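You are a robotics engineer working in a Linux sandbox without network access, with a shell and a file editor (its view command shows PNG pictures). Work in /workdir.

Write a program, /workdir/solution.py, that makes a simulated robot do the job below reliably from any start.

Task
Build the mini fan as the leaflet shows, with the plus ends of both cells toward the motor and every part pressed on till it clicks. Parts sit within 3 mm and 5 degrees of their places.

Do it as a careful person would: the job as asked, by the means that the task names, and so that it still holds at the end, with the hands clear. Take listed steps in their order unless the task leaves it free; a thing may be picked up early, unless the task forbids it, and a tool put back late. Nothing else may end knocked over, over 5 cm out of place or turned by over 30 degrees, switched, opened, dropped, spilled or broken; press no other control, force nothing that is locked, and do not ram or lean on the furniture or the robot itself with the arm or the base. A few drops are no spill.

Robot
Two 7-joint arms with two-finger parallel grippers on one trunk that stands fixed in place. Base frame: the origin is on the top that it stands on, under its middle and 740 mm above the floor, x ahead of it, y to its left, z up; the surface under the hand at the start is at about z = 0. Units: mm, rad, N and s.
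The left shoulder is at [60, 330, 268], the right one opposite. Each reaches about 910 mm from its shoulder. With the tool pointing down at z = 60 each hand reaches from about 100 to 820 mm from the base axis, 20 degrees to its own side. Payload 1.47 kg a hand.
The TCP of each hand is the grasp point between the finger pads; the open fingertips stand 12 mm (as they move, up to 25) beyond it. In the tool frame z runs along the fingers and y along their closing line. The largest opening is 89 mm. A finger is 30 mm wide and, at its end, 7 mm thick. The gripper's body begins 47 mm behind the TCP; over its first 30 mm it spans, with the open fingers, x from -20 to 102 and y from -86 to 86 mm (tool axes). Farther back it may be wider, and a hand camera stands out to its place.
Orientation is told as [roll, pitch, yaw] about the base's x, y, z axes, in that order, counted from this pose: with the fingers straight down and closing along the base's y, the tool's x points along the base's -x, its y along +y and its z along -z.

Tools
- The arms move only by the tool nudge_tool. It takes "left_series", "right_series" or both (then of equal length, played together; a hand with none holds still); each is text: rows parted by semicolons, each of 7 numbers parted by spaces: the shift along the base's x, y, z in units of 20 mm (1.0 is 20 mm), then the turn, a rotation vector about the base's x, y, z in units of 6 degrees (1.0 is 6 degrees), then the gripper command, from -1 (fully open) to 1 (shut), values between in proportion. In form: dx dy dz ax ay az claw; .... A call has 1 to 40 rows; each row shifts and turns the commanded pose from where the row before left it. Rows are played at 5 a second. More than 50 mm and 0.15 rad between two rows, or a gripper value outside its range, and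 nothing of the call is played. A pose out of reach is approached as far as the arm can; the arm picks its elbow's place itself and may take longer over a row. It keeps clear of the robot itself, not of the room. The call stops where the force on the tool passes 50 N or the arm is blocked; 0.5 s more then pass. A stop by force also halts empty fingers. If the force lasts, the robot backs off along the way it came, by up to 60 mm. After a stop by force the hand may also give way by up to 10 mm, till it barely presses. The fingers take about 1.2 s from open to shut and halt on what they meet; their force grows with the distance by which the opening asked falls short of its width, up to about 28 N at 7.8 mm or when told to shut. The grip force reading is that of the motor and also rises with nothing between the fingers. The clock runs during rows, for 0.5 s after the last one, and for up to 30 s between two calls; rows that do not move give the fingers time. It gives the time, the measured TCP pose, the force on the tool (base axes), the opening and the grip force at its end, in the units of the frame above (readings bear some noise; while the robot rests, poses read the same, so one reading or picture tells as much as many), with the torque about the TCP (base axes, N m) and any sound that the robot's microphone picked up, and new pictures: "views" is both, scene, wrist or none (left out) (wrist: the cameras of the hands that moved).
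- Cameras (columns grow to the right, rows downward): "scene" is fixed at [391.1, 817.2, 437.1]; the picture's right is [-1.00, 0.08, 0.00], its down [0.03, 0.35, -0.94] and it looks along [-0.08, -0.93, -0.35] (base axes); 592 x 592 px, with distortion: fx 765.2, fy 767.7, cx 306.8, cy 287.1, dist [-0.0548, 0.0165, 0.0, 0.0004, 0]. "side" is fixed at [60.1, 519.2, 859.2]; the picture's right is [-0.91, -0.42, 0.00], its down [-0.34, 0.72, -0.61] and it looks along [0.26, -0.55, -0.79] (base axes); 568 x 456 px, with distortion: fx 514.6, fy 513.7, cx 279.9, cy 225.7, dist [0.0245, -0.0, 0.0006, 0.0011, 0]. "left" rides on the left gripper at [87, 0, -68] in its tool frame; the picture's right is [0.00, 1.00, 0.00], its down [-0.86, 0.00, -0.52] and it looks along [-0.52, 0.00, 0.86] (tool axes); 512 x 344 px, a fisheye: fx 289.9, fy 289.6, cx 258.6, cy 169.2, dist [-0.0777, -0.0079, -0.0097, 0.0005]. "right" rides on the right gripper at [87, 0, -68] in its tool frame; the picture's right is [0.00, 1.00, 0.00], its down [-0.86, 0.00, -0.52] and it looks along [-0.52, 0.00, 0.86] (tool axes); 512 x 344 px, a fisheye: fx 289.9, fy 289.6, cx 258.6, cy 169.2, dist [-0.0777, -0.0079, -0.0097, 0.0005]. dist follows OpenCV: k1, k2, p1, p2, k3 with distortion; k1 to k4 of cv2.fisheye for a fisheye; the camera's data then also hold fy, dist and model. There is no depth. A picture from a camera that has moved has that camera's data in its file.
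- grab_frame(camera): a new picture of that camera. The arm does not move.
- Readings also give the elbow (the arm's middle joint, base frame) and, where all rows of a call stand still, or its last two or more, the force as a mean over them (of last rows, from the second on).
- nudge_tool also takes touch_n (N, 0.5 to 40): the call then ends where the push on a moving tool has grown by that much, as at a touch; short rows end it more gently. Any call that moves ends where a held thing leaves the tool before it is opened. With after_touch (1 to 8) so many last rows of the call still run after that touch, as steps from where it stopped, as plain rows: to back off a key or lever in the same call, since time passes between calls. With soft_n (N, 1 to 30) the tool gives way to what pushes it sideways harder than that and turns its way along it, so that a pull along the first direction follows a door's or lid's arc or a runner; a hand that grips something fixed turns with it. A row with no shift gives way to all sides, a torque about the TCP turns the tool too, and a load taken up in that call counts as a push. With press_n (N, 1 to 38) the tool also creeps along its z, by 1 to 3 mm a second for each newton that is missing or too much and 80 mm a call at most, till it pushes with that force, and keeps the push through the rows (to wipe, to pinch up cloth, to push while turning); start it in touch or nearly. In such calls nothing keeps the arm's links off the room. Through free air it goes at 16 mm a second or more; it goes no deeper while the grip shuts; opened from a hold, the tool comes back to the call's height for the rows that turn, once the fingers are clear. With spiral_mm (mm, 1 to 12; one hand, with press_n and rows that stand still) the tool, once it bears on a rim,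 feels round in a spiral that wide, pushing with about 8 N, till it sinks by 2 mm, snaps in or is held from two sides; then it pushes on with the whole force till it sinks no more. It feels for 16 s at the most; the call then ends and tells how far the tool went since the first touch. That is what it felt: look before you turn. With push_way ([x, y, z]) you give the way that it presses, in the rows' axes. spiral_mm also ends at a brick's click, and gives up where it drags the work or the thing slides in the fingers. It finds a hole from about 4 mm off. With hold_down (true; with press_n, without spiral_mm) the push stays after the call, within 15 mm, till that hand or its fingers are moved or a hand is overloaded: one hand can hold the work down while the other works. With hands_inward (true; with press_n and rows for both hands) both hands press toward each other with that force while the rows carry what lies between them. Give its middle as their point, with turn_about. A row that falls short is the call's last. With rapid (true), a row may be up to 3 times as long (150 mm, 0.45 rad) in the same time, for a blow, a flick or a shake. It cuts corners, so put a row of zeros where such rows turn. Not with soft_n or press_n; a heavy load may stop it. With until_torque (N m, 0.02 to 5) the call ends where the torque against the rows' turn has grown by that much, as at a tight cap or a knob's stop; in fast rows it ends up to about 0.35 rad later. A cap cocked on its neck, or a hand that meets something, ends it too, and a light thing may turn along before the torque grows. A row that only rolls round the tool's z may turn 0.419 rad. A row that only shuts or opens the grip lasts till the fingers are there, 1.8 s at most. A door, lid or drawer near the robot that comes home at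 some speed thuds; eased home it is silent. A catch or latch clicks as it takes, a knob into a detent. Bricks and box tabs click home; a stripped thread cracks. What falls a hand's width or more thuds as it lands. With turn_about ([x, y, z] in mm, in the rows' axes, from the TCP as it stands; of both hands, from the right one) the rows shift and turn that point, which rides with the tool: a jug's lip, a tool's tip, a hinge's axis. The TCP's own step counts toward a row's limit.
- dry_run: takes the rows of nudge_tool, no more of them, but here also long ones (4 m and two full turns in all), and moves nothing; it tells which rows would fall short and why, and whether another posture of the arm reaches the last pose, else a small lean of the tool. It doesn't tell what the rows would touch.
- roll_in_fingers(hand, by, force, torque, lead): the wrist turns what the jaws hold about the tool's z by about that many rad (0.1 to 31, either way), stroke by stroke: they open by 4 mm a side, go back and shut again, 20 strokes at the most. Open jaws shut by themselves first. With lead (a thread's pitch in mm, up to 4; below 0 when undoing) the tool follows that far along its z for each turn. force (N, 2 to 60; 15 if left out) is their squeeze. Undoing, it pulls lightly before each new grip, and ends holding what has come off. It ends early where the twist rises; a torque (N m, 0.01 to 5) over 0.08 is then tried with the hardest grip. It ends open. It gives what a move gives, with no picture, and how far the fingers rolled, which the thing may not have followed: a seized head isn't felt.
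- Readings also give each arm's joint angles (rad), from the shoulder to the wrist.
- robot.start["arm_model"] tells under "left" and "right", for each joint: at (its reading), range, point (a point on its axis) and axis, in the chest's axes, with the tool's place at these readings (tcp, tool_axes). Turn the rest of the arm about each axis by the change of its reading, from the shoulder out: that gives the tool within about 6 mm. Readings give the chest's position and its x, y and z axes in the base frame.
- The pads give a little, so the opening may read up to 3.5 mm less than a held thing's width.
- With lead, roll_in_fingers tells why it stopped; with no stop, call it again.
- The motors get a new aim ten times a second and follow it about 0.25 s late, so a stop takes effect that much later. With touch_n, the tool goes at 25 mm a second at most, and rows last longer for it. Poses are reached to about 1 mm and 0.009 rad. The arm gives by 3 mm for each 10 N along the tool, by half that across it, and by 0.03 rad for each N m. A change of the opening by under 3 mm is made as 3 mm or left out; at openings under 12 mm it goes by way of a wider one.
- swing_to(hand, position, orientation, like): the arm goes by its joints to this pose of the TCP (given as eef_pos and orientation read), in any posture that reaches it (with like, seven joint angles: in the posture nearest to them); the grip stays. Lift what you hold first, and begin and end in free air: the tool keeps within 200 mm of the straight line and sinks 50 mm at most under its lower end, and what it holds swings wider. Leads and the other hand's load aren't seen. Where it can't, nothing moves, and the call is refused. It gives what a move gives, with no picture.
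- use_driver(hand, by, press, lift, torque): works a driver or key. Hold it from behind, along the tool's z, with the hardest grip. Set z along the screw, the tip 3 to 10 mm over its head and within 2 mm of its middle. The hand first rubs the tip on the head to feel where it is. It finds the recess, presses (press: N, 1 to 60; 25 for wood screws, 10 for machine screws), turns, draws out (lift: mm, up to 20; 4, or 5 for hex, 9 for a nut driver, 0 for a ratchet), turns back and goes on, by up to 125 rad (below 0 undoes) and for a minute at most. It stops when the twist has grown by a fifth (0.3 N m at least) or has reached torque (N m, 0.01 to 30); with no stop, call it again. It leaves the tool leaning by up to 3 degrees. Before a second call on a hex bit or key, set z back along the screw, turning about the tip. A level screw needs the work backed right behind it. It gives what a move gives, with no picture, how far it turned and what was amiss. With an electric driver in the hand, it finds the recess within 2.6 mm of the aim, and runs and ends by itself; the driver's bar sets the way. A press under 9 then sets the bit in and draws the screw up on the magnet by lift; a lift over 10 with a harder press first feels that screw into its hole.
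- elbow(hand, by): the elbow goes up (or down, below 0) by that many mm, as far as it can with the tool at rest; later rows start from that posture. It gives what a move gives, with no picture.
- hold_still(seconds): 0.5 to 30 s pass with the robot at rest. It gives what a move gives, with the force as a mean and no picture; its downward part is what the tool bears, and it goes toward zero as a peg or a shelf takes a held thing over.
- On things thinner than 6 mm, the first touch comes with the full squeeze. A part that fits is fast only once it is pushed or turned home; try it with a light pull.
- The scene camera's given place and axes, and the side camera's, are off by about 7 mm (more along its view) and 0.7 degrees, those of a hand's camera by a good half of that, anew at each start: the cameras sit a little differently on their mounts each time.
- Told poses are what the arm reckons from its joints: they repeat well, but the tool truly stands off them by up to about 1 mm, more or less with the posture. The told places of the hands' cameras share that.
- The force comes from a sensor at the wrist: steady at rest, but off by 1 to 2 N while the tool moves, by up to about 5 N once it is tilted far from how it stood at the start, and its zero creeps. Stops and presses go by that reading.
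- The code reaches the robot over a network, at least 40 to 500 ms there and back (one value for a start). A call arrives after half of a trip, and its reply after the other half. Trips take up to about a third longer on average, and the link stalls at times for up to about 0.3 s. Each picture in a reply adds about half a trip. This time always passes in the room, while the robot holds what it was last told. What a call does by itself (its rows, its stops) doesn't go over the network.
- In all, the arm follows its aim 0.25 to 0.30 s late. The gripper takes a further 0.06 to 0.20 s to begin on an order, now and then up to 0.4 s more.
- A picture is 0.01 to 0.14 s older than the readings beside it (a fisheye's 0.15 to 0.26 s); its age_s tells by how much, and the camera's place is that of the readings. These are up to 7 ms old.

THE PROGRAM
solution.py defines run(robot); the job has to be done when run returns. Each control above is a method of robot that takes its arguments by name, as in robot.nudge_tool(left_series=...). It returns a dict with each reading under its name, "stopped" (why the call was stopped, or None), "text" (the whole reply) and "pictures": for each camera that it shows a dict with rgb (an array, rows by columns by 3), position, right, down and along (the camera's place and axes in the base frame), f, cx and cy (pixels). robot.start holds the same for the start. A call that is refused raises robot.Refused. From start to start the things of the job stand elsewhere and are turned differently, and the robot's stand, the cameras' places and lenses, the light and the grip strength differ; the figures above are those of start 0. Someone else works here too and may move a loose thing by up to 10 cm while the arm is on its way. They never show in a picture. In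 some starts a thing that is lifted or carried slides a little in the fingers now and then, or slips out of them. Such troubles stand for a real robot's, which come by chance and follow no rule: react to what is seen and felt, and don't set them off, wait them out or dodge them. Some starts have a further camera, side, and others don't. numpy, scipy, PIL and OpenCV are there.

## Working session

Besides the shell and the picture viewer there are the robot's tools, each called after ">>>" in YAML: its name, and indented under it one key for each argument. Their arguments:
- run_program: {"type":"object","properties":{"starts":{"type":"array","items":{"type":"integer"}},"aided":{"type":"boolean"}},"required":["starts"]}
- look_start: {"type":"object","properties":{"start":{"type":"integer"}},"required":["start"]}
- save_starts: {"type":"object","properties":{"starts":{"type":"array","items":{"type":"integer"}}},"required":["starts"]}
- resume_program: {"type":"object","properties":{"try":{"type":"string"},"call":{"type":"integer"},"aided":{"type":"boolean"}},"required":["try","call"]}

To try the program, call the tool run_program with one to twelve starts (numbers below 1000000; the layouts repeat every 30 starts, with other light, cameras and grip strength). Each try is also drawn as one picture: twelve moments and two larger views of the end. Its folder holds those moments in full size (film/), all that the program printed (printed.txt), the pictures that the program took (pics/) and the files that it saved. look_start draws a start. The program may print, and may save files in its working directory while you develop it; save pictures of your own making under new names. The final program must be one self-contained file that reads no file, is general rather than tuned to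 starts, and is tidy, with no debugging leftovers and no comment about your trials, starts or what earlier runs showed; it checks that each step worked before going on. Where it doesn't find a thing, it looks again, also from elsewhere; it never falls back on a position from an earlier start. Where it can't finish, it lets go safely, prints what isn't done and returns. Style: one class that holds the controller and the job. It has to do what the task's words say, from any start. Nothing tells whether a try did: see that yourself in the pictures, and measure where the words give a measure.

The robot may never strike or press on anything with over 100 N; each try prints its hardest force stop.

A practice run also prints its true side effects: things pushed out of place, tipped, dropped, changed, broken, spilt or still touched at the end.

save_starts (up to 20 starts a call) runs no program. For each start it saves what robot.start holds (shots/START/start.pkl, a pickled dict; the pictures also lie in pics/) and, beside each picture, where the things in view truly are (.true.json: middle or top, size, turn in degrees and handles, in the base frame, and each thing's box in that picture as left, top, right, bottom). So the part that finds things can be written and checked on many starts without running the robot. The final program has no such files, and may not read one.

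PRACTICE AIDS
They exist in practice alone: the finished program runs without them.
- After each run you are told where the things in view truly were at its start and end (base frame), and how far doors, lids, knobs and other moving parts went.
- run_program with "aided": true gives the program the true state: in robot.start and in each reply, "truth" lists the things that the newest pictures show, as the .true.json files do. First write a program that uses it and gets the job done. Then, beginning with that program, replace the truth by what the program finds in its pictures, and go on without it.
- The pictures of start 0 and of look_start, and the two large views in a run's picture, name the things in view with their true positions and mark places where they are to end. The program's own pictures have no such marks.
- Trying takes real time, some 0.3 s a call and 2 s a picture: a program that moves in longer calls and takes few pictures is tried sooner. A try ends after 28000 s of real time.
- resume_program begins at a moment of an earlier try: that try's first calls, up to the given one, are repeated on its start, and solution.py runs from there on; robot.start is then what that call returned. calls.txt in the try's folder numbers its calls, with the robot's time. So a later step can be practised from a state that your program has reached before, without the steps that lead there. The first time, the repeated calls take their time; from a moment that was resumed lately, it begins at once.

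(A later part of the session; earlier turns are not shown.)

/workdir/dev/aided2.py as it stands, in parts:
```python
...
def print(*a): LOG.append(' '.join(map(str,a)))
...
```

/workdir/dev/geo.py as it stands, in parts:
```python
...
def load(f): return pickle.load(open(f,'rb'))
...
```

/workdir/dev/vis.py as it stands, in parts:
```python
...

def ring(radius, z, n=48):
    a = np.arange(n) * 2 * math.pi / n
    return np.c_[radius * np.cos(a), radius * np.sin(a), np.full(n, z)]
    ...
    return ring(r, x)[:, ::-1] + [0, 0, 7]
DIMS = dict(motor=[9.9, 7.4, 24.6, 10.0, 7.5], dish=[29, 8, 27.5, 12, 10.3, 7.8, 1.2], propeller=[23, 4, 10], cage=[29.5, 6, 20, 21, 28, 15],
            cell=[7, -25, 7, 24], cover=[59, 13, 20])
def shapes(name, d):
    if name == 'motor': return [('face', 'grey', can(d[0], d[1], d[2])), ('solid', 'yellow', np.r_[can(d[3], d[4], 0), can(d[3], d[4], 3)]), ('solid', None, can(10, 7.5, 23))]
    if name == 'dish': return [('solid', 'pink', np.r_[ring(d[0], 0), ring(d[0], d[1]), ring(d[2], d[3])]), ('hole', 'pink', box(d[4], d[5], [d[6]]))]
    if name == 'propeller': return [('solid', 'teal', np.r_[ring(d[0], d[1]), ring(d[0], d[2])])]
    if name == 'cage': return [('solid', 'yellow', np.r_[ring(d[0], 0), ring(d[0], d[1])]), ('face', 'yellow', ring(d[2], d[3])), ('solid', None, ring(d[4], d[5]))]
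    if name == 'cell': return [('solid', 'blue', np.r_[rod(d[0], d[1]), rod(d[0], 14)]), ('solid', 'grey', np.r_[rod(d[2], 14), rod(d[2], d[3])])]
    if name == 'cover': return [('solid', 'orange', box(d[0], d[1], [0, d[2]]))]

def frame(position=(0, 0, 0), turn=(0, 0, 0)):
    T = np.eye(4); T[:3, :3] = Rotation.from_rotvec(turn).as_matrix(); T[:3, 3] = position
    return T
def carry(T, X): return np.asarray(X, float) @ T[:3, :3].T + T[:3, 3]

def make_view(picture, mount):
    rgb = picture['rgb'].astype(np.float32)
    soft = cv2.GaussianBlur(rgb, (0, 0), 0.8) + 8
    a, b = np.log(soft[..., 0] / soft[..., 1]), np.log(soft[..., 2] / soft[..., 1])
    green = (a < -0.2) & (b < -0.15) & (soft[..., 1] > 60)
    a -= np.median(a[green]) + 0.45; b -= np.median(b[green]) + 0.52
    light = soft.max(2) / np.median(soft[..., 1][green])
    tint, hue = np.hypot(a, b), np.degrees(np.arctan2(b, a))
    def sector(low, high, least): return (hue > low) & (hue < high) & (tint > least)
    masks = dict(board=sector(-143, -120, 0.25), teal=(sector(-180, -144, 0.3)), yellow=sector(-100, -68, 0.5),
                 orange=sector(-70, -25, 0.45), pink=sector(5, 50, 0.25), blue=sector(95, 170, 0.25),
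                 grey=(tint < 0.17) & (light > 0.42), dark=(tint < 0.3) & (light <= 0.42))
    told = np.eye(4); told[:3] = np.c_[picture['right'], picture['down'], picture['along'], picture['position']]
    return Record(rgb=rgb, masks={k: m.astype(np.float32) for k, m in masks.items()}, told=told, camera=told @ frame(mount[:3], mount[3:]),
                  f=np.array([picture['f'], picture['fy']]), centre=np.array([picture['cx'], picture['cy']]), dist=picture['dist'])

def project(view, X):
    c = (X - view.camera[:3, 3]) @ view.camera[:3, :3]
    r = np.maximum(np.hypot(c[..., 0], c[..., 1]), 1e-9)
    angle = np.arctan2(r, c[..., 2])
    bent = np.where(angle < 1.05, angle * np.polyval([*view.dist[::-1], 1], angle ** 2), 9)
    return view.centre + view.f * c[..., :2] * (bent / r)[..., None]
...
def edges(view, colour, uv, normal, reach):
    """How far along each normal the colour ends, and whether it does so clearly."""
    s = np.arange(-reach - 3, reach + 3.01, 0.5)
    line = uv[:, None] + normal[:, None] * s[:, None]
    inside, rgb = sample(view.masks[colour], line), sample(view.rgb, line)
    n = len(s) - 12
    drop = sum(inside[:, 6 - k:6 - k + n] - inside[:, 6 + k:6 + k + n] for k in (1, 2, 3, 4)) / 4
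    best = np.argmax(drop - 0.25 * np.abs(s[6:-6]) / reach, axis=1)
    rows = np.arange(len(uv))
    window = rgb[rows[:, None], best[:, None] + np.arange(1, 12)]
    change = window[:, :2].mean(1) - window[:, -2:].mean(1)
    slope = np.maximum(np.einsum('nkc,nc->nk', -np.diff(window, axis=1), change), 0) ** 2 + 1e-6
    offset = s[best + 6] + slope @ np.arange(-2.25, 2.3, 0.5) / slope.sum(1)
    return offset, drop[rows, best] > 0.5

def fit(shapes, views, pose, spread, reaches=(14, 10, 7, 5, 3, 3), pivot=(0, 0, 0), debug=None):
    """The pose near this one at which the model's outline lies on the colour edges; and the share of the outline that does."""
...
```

View /workdir/m1.png

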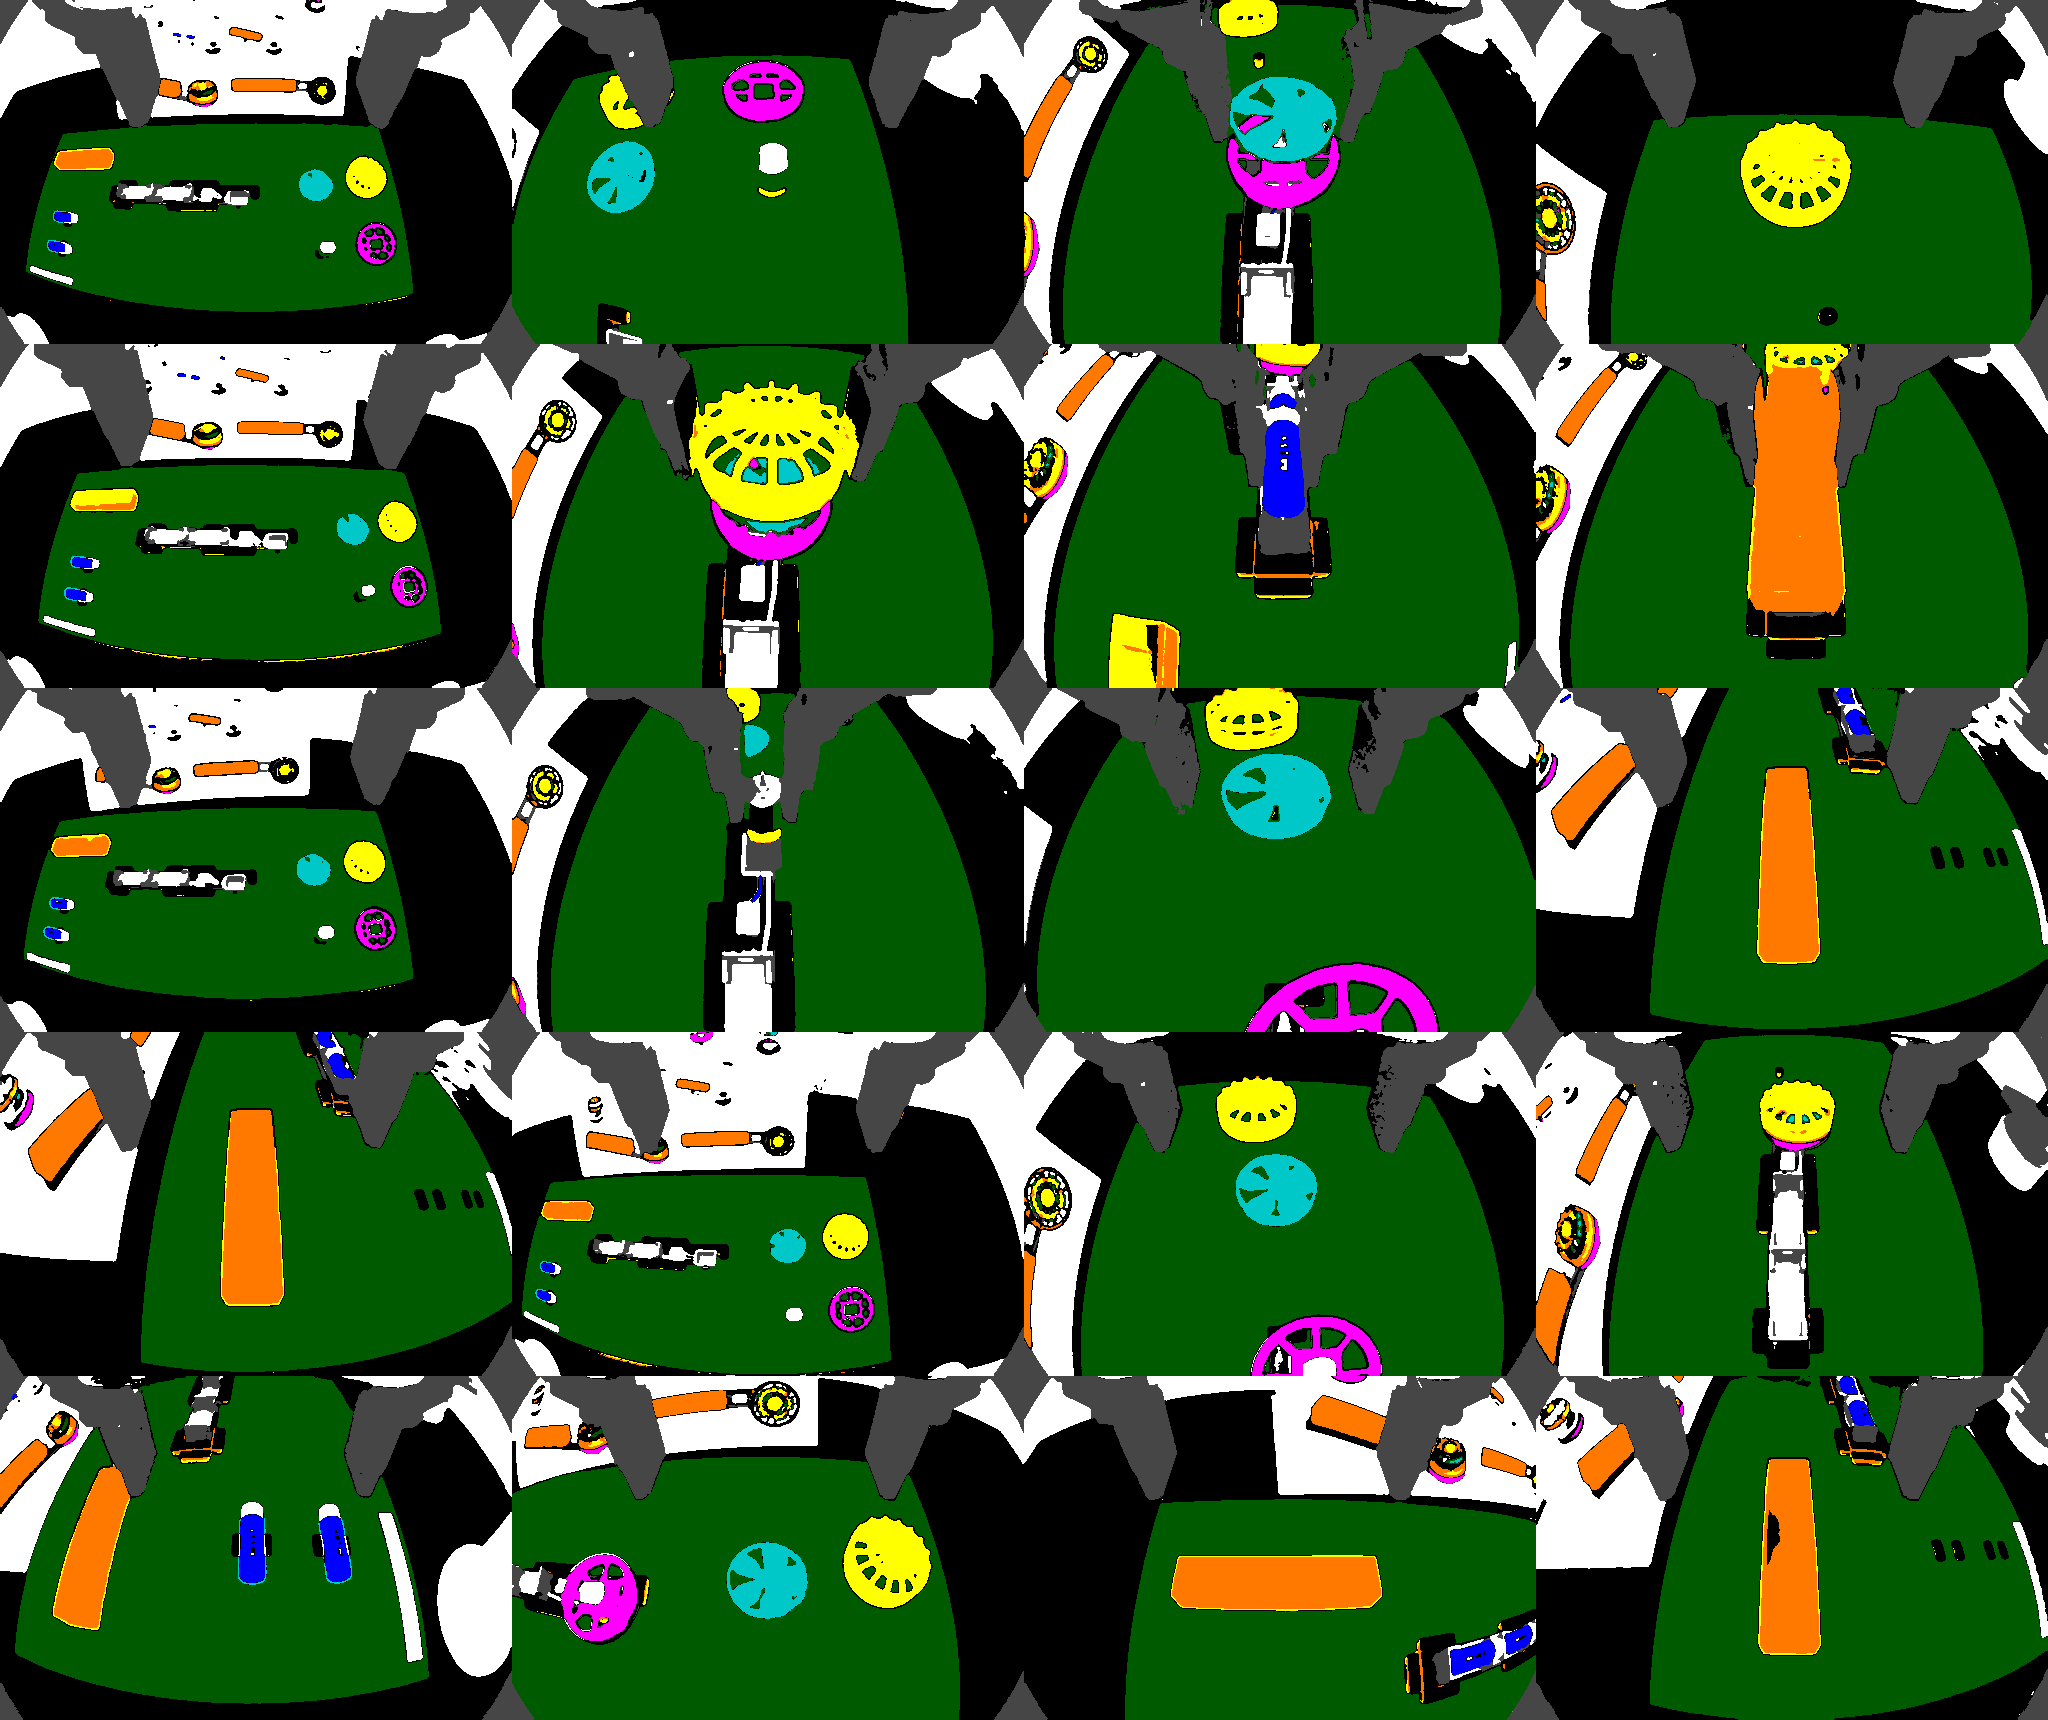

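```bash
cd /workdir; python - <<'E'
import re
s=open('dev/vis.py').read()
s=s.replace("""yellow=sector(-100, -68, 0.5),
                 orange=sector(-70, -25, 0.45),""","""
                 warm=sector(-100, -25, 0.45) & (light > 0.28),""")
s=s.replace("'yellow'","'warm'").replace("'orange'","'warm'")
s=s.replace("cage=[29.5, 6, 20, 21, 28, 15]","cage=[29.5, 6, 20, 21, 29, 11]")
s=s.replace("[('solid', 'warm', np.r_[ring(d[0], 0), ring(d[0], d[1])]), ('face', 'warm', ring(d[2], d[3])), ('solid', None, ring(d[4], d[5]))]","[('solid', 'warm', np.r_[ring(d[0], 0), ring(d[0], d[1]), ring(d[2], d[3]), ring(d[4], d[5])])]")
open('dev/vis.py','w').write(s)
E
cat > dev/data.py <<'E'
import sys,pickle,glob,re; sys.path.insert(0,'/workdir/dev')
from vis import *
CAL=pickle.load(open('/workdir/cal.pkl','rb'))
def items(name,pat,runs='runs/01[34]_*'):
    for f in sorted(glob.glob(runs+'/data.pkl')):
        for d in pickle.load(open(f,'rb')):
            if name in d['tag'] and re.search(pat,d['tag']) and (f,d['hand']) in CAL and not ('start15' in f and d['hand']=='left'):
                tr=[t for t in d['truth'] if name in t['name']]
                if not tr: continue
                t=min(tr,key=lambda t:np.linalg.norm(np.array(t['centre'])-d['state'][d['hand']+'_eef_pos']))
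                T=frame([*t['centre'][:2],t['foot_top_z'][0]],[0,0,math.radians(t['yaw'])])
                yield f[5:-9]+' '+d['tag'],make_view(d['pic'],CAL[f,d['hand']][0]),T,t,d
def draw(dbg,view,sc=3,half=(85,75)):
    pts=np.vstack([d[1] for d in dbg if d[0] is view]); c=np.clip((pts.min(0)+pts.max(0))/2,half,np.array([512,344])-half).astype(int); o=c-half
    im=cv2.resize(view.rgb[o[1]:o[1]+2*half[1],o[0]:o[0]+2*half[0],::-1].astype(np.uint8),None,fx=sc,fy=sc,interpolation=cv2.INTER_CUBIC)
    for v,uv,n,off,ok,_ in dbg:
        if v is not view: continue
        for p,q,k in zip(uv,uv+n*off[:,None],ok):
            P=tuple(np.rint((p-o+.5)*sc).astype(int).tolist());Q=tuple(np.rint((q-o+.5)*sc).astype(int).tolist())
            if k: cv2.line(im,P,Q,(0,0,255),1)
            cv2.circle(im,P,1,(255,255,255) if k else (0,0,0),-1)
    return np.ascontiguousarray(im[::-1,::-1])
def sheet(ims,cols,out):
    ims=ims+[ims[0]*0]*(-len(ims)%cols); cv2.imwrite(out,np.vstack([np.hstack(ims[i:i+cols]) for i in range(0,len(ims),cols)]))
E
cat > t.py <<'E'
import sys; sys.path.insert(0,'dev')
from data import *
ims=[]
for name in DIMS:
    I=[i for i in items(name,'look0|look1|down') if i[3]['tilt']<5 and np.linalg.norm(np.array(i[3]['centre'][:2])-i[4]['state'][i[4]['hand']+'_eef_pos'][:2])<45]
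    d=np.array(DIMS[name],float); d0=d.copy(); poses=[i[2] for i in I]
    for it in range(8):
        S=shapes(name,d); A=[];R=[]
        for n,(tag,v,T,t,_) in enumerate(I):
            dbg=[]; p,q=fit(S,[v],T,[1,1,.3,.003,.003,.02],(7,5,3,3),debug=dbg); poses[n]=p
            for _,uv,nr,off,ok,(k,i,j,w) in dbg:
                J=[]
                X0=S[k][2][i]*(1-w)+S[k][2][j]*w; u0=project(v,carry(p,X0))
                for m in range(len(d)):
                    P=shapes(name,d+0.05*np.eye(len(d))[m])[k][2]; J.append(((project(v,carry(p,P[i]*(1-w)+P[j]*w))-u0)*nr).sum(1)/0.05)
                A.append(np.array(J).T[ok]); R.append(off[ok])
        A=np.vstack(A);R=np.concatenate(R); w=1/(1+(R/0.7)**2)
        d+=np.linalg.solve((A.T*w)@A+5*np.eye(len(d)),(A.T*w)@R-5*(d-d0))
    E=np.array([p[:3,3]-i[2][:3,3] for p,i in zip(poses,I)])
    print(name,d.round(2).tolist(),'med res %.2f'%np.median(np.abs(R)),len(I),'err mean',E.mean(0).round(2),'std',E.std(0).round(2))
    for tag,v,T,t,_ in I[6:9]:
        dbg=[]; p,q=fit(shapes(name,d),[v],T,[1,1,.3,.003,.003,.02],(7,5,3,3),debug=dbg); ims.append(draw(dbg,v))
sheet(ims,3,'m1.png')
E
time python t.py
```

```text
motor [9.93, 7.03, 24.12, 9.61, 7.68] med res 0.32 32 err mean [ 0.31  0.3  -0.02] std [0.5  0.45 0.03]
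dish [28.96, 7.42, 25.97, 11.28, 10.1, 7.8, 3.09] med res 0.37 31 err mean [0.29 0.03 0.01] std [0.41 0.65 0.13]
propeller [22.36, 2.78, 8.7] med res 0.44 29 err mean [ 0.02  0.93 -0.1 ] std [0.67 1.31 0.11]
cage [29.72, 6.0, 20.73, 22.02, 29.64, 15.33] med res 0.27 28 err mean [0.31 0.16 0.05] std [0.43 0.64 0.11]
cell [7.0, -24.88, 7.04, 23.78] med res 0.19 60 err mean [-0.23  0.   -0.02] std [0.49 0.62 0.06]
cover [59.18, 12.88, 19.31] med res 0.21 29 err mean [-0.17  0.23 -0.02] std [0.44 0.89 0.14]
real	0m15.729s
user	0m14.877s
sys	0m0.952s
```

View /workdir/m1.png

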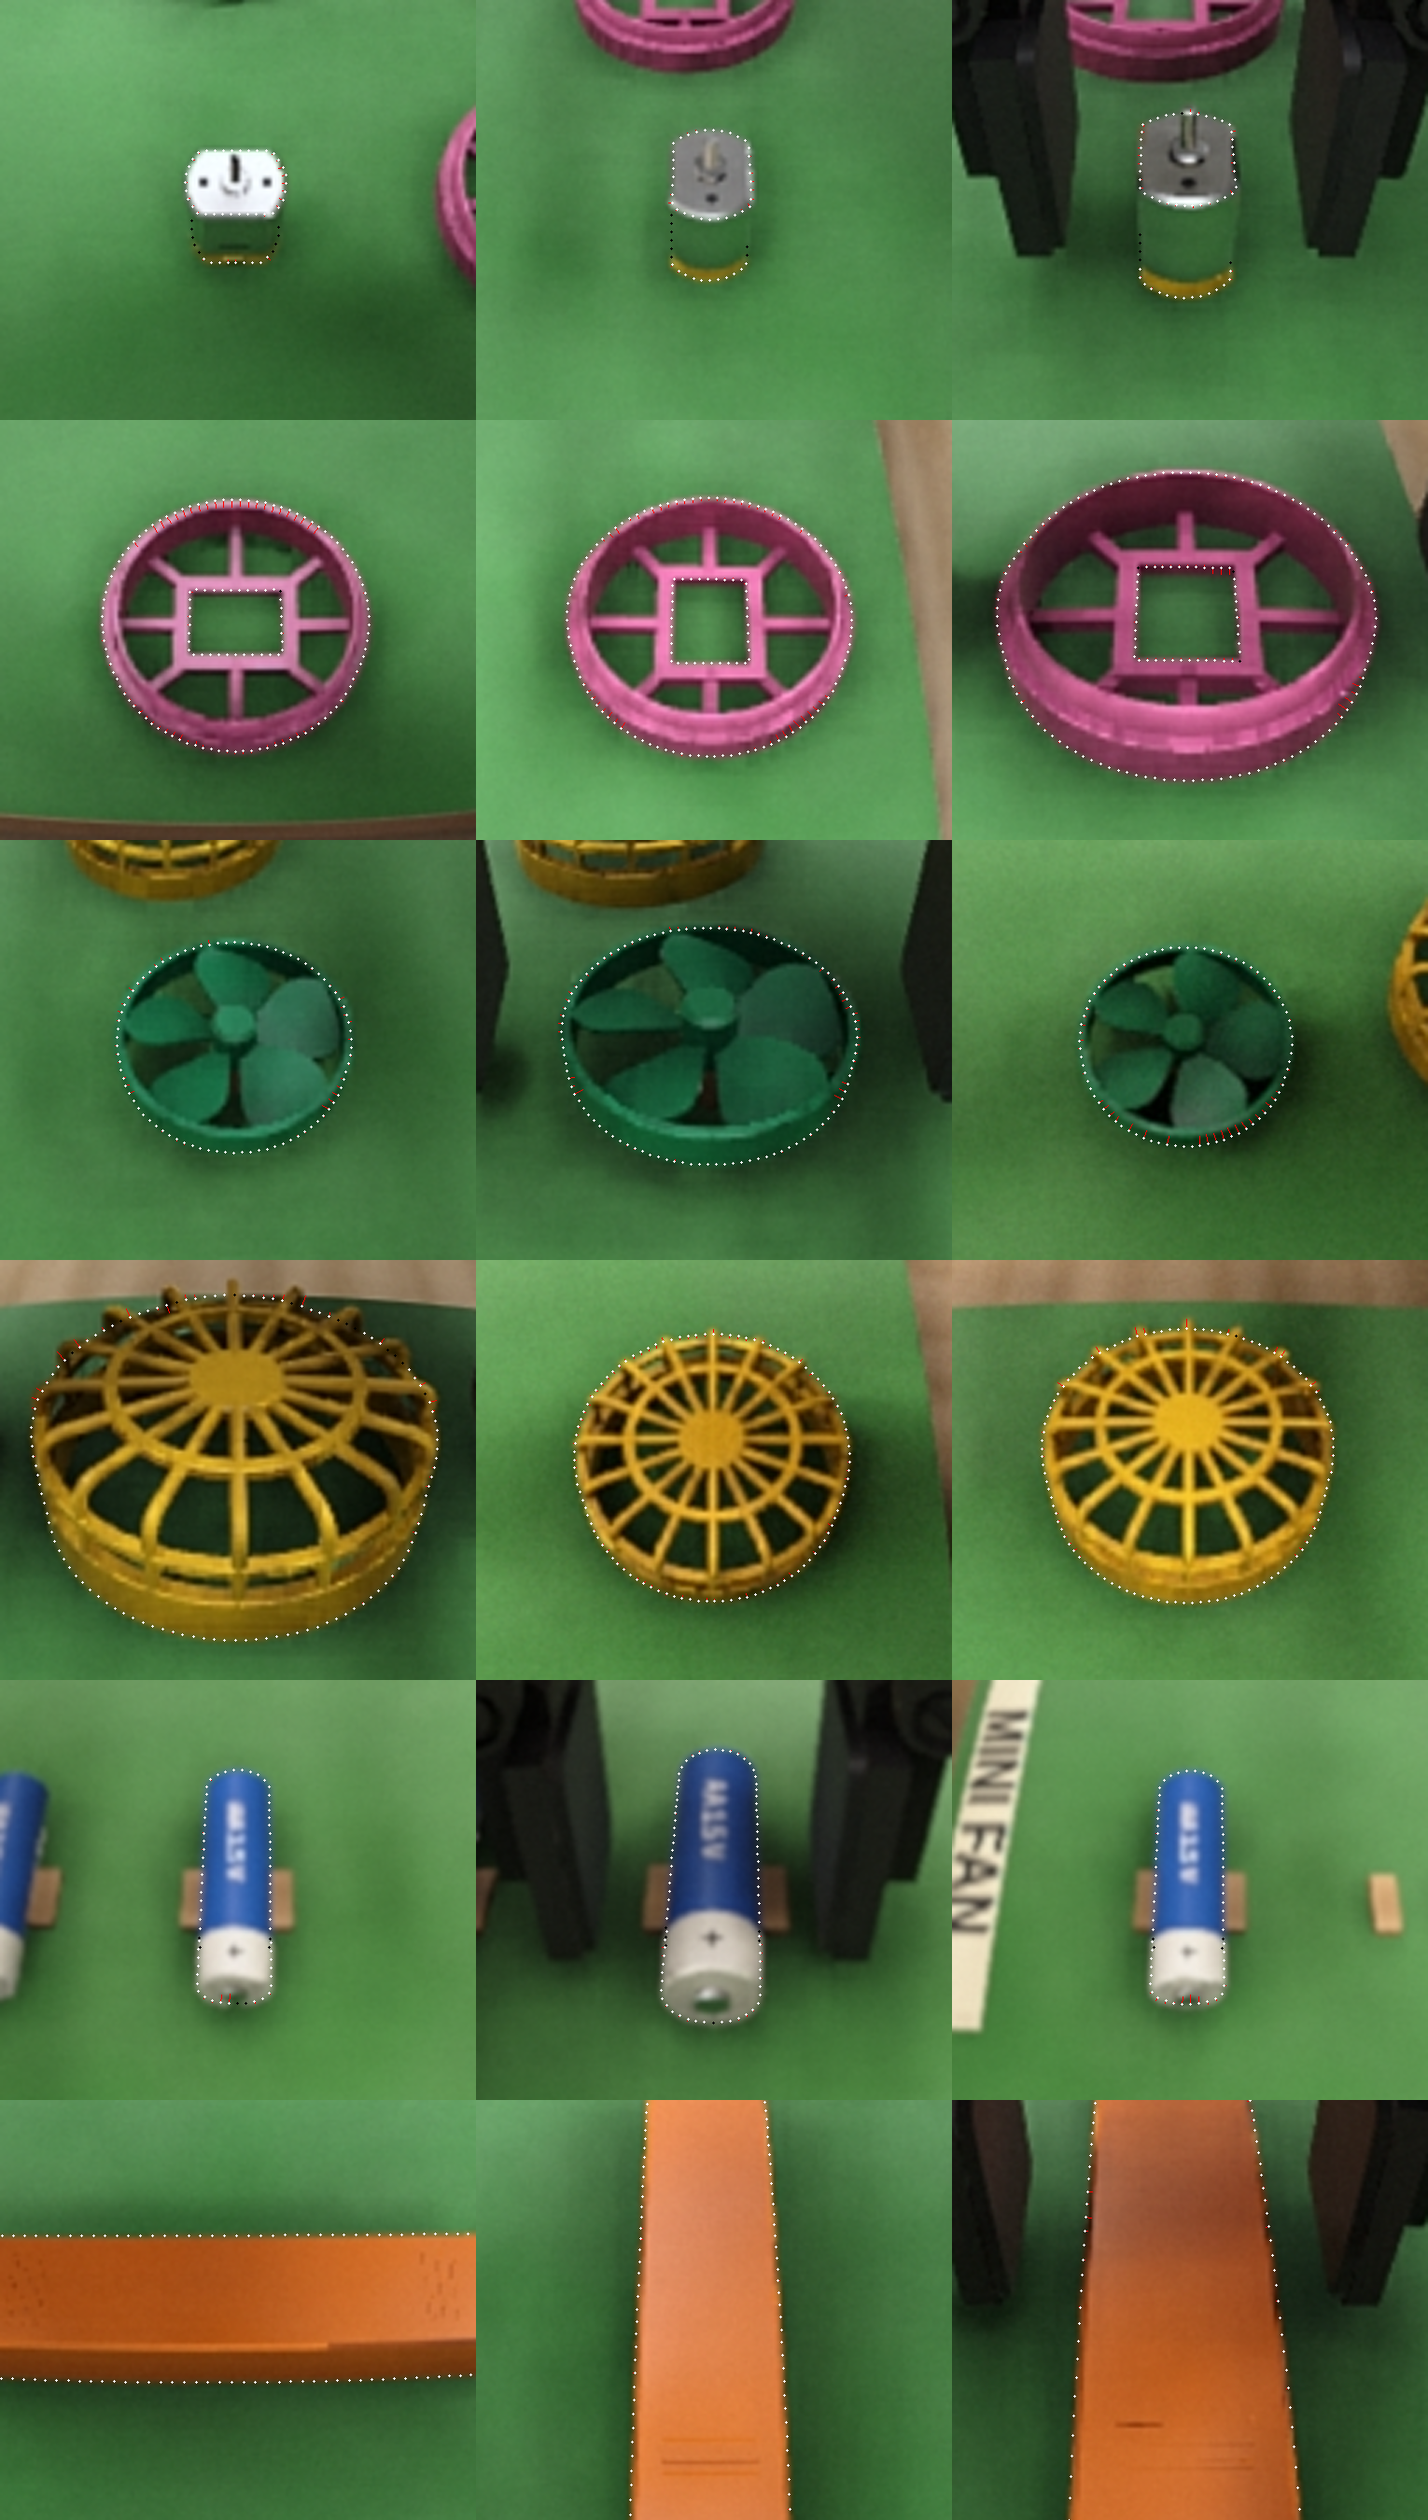

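```bash
cd /workdir; python - <<'E'
s=open('dev/vis.py').read()
s=s.replace("""    change = window[:, :2].mean(1) - window[:, -2:].mean(1)
""","""    own = window[:, :4].mean(1) + 1
    change = own - window[:, -2:].mean(1)
    change -= LAM * own * ((change * own).sum(1) / (own * own).sum(1))[:, None]
""").replace("def ring(","LAM=float(__import__('os').environ.get('LAM',0.9))\ndef ring(",1)
open('dev/vis.py','w').write(s)
E
for l in 0.7 0.9 0.97; do echo $l; LAM=$l python t.py; done
```

```text
0.7
motor [9.94, 7.07, 24.14, 9.64, 7.61] med res 0.31 32 err mean [ 0.31  0.31 -0.02] std [0.5  0.45 0.03]
dish [28.96, 7.49, 26.03, 11.36, 9.89, 7.8, 2.82] med res 0.32 31 err mean [0.32 0.08 0.01] std [0.42 0.65 0.15]
propeller [22.55, 3.06, 8.74] med res 0.42 29 err mean [ 0.01  0.96 -0.1 ] std [0.71 1.26 0.13]
cage [29.71, 6.01, 20.69, 22.0, 29.64, 15.55] med res 0.23 28 err mean [0.27 0.18 0.03] std [0.41 0.65 0.12]
cell [6.99, -24.91, 7.04, 23.8] med res 0.17 60 err mean [-0.23  0.01 -0.02] std [0.48 0.62 0.06]
cover [59.22, 12.95, 19.27] med res 0.20 29 err mean [-0.16  0.23 -0.02] std [0.43 0.87 0.15]
0.9
motor [9.95, 7.13, 24.14, 9.68, 7.68] med res 0.29 32 err mean [ 0.31  0.3  -0.02] std [0.5  0.45 0.03]
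dish [28.98, 7.45, 25.96, 11.41, 9.59, 7.77, 2.64] med res 0.28 31 err mean [ 0.29  0.11 -0.  ] std [0.43 0.63 0.17]
propeller [22.62, 3.19, 8.83] med res 0.39 29 err mean [ 0.04  0.97 -0.1 ] std [0.68 1.23 0.15]
cage [29.73, 6.01, 20.66, 21.96, 29.69, 15.61] med res 0.23 28 err mean [0.26 0.18 0.03] std [0.41 0.65 0.12]
cell [6.98, -24.92, 7.05, 23.81] med res 0.17 60 err mean [-0.23  0.01 -0.02] std [0.48 0.61 0.06]
cover [59.26, 13.02, 19.19] med res 0.23 29 err mean [-0.15  0.22 -0.02] std [0.43 0.85 0.15]
0.97
motor [9.97, 7.23, 24.15, 9.67, 7.68] med res 0.26 32 err mean [ 0.29  0.32 -0.02] std [0.51 0.46 0.03]
dish [28.98, 7.42, 25.8, 11.53, 9.49, 7.68, 2.54] med res 0.28 31 err mean [ 0.24  0.13 -0.01] std [0.42 0.63 0.19]
propeller [22.69, 3.29, 8.91] med res 0.35 29 err mean [ 0.05  0.97 -0.1 ] std [0.68 1.21 0.16]
cage [29.76, 6.0, 20.64, 21.93, 29.79, 15.52] med res 0.25 28 err mean [0.24 0.16 0.03] std [0.4  0.64 0.12]
cell [6.98, -24.93, 7.06, 23.82] med res 0.17 60 err mean [-0.24  0.   -0.02] std [0.48 0.61 0.06]
cover [59.29, 13.08, 19.13] med res 0.26 29 err mean [-0.15  0.21 -0.01] std [0.43 0.83 0.15]
```

```bash
cd /workdir; cat > t.py <<'E'
import sys; sys.path.insert(0,'dev')
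from data import *
import itertools
ims=[]
D0=dict(motor=[9.95,7.2,24.15,9.7,7.6],dish=[29,7.4,26,11.5,10.2,7.8,1.5],propeller=[22.8,2,7.5],cage=[29.7,6,20.7,22,29.7,15.5],cell=[7,-24.9,7,23.8],cover=[59.2,13,19.3])
for name in DIMS:
    I=[i for i in items(name,'look0|look1|down','runs/014_*') if i[3]['tilt']<5 and np.linalg.norm(np.array(i[3]['centre'][:2])-i[4]['state'][i[4]['hand']+'_eef_pos'][:2])<45]
    G=[list(g) for k,g in itertools.groupby(I,key=lambda i:(i[0].split()[0],tuple(i[3]['centre'])))]; G=[g for g in G if len(g)>=2]
    d=np.array(D0[name],float); d0=d.copy(); poses=[0]*len(G)
    for it in range(14):
        S=shapes(name,d); A=[];R=[]
        for n,g in enumerate(G):
            dbg=[]; p,q=fit(S,[i[1] for i in g],g[0][2],[1,1,.05,.003,.003,.02],(7,5,3,3),debug=dbg); poses[n]=p
            for v,uv,nr,off,ok,(k,i,j,w) in dbg:
                J=[]
                X0=S[k][2][i]*(1-w)+S[k][2][j]*w; u0=project(v,carry(p,X0))
                for m in range(len(d)):
                    P=shapes(name,d+0.05*np.eye(len(d))[m])[k][2]; J.append(((project(v,carry(p,P[i]*(1-w)+P[j]*w))-u0)*nr).sum(1)/0.05)
                A.append(np.array(J).T[ok]); R.append(off[ok])
        A=np.vstack(A);R=np.concatenate(R); w=1/(1+(R/1.0)**2)
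        d+=1.5*np.linalg.solve((A.T*w)@A+5*np.eye(len(d)),(A.T*w)@R-2*(d-d0))
    E=np.array([p[:3,3]-g[0][2][:3,3] for p,g in zip(poses,G)])
    print(name,d.round(2).tolist(),'med res %.2f'%np.median(np.abs(R)),len(G),'err mean',E.mean(0).round(2),'std',E.std(0).round(2))
    for pat in ('look0','look1','down'):
        e=[]
        for g,P in zip(G,poses):
            for i in g:
                if pat in i[0]:
                    p,q=fit(shapes(name,d),[i[1]],P,[2,2,.05,.003,.003,.05],(7,5,3,3)); p6,_=fit(shapes(name,d),[i[1]],P,[3,3,3,.1,.1,.1],(7,5,3,3,3))
                    Rg=frame(turn=[0,0,i[4]['state'][i[4]['hand']+'_orientation'][2]])[:3,:3]
                    e.append([*((p[:3,3]-P[:3,3])@Rg)[:2],q,*((p6[:3,3]-P[:3,3])@Rg),*np.degrees(Rotation.from_matrix(p6[:3,:3]@i[2][:3,:3].T).as_rotvec()@Rg)])
        print('    ',pat,np.mean(e,0).round(2),np.std(e,0).round(2))
E
time python t.py
```

```text
motor [9.98, 7.16, 23.82, 9.91, 7.81] med res 0.36 9 err mean [0.29 0.23 0.  ] std [0.47 0.44 0.  ]
     look0 [ 0.03 -0.19  0.77  0.36 -0.1  -1.15  0.28  0.69  0.2 ] [0.39 0.62 0.03 0.52 0.5  0.47 0.52 0.63 0.45]
     look1 [-0.02 -0.02  0.86 -0.38  0.03  0.74  0.18 -0.46 -0.96] [0.1  0.15 0.02 0.22 0.21 0.41 0.34 0.55 0.43]
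     down [-0.    0.05  0.84  0.05  0.05  0.19 -0.01 -0.85  0.25] [0.17 0.16 0.05 0.39 0.11 0.44 0.31 0.71 1.  ]
dish [28.92, 7.38, 25.66, 11.56, 9.76, 7.74, 2.83] med res 0.39 9 err mean [0.11 0.08 0.  ] std [0.28 0.54 0.01]
     look0 [ 0.14 -0.03  0.87 -0.5  -0.05  1.05 -0.65  4.42 -0.35] [0.28 0.25 0.03 0.25 0.25 0.38 0.62 0.55 0.31]
     look1 [ 0.09  0.03  0.95 -0.29  0.02  0.57 -0.34  1.29  0.01] [0.14 0.13 0.09 0.21 0.13 0.51 0.44 1.55 0.24]
     down [-0.31 -0.08  0.84 -0.57 -0.1   0.41 -0.43  0.11 -0.13] [0.62 0.15 0.13 0.85 0.15 0.59 0.31 0.63 0.38]
propeller [22.87, 0.81, 6.96] med res 0.49 8 err mean [ 0.17  0.11 -0.  ] std [0.3  0.56 0.01]
     look0 [-0.05  0.    0.87  0.04 -0.04 -0.32 -1.08  1.9   0.04] [0.28 0.15 0.04 0.44 0.18 0.66 1.25 1.24 0.59]
     look1 [ 0.02 -0.14  0.89 -0.43 -0.12  0.71  0.17  0.73 -0.2 ] [0.14 0.17 0.16 0.45 0.18 0.82 0.32 1.1  0.39]
     down [-0.22  0.02  0.86 -0.13  0.04  0.    0.06 -0.32 -0.04] [0.51 0.25 0.15 1.   0.19 0.96 0.44 0.84 0.91]
cage [29.66, 6.06, 20.56, 21.81, 29.59, 16.09] med res 0.37 8 err mean [ 0.22  0.16 -0.01] std [0.33 0.54 0.01]
     look0 [-0.07 -0.02  0.95  0.06  0.03 -0.41  0.37  0.07 -0.13] [0.2  0.16 0.02 0.28 0.16 0.58 0.41 0.66 0.57]
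     look1 [ 0.08 -0.06  0.87  0.17 -0.06 -0.12 -0.02 -0.33  0.08] [0.13 0.07 0.05 0.28 0.1  0.63 0.3  0.58 0.34]
     down [-0.28 -0.07  0.75 -0.2  -0.12 -0.05 -0.3  -0.2  -0.24] [0.6  0.34 0.06 0.72 0.3  0.51 0.36 0.69 0.4 ]
cell [6.97, -25.02, 7.02, 23.77] med res 0.30 16 err mean [-0.22  0.09 -0.01] std [0.32 0.65 0.01]
     look0 [-0.07  0.08  0.98 -0.15  0.02  0.24 -0.31 -0.25 -0.05] [0.53 0.22 0.03 0.55 0.23 0.71 0.43 0.31 0.41]
     look1 [ 0.11  0.1   0.92  0.02  0.1   0.11 -0.01  0.55  0.17] [0.37 0.34 0.04 0.36 0.33 0.74 0.23 0.83 0.27]
     down [-0.25 -0.01  0.92 -0.57  0.    0.33  0.13  0.46  0.11] [0.51 0.15 0.05 0.72 0.15 0.76 0.23 0.72 0.26]
cover [59.42, 13.09, 18.67] med res 0.32 8 err mean [-0.07  0.32 -0.01] std [0.3  0.79 0.01]
     look0 [-0.08  0.17  0.99 -0.1   0.18  0.07 -0.45 -0.08 -0.15] [0.69 0.3  0.03 0.65 0.41 0.41 0.37 1.38 0.33]
     look1 [ 0.03  0.13  0.98 -0.13  0.16  0.74  0.08  0.03  0.15] [0.2  0.17 0.03 0.21 0.16 0.9  0.31 0.59 0.29]
     down [-0.01 -0.05  0.96  0.14 -0.05  0.13 -0.04 -0.68  0.15] [0.23 0.13 0.04 0.17 0.14 0.53 0.27 0.72 0.25]
real	0m19.368s
user	0m18.918s
sys	0m0.593s
```

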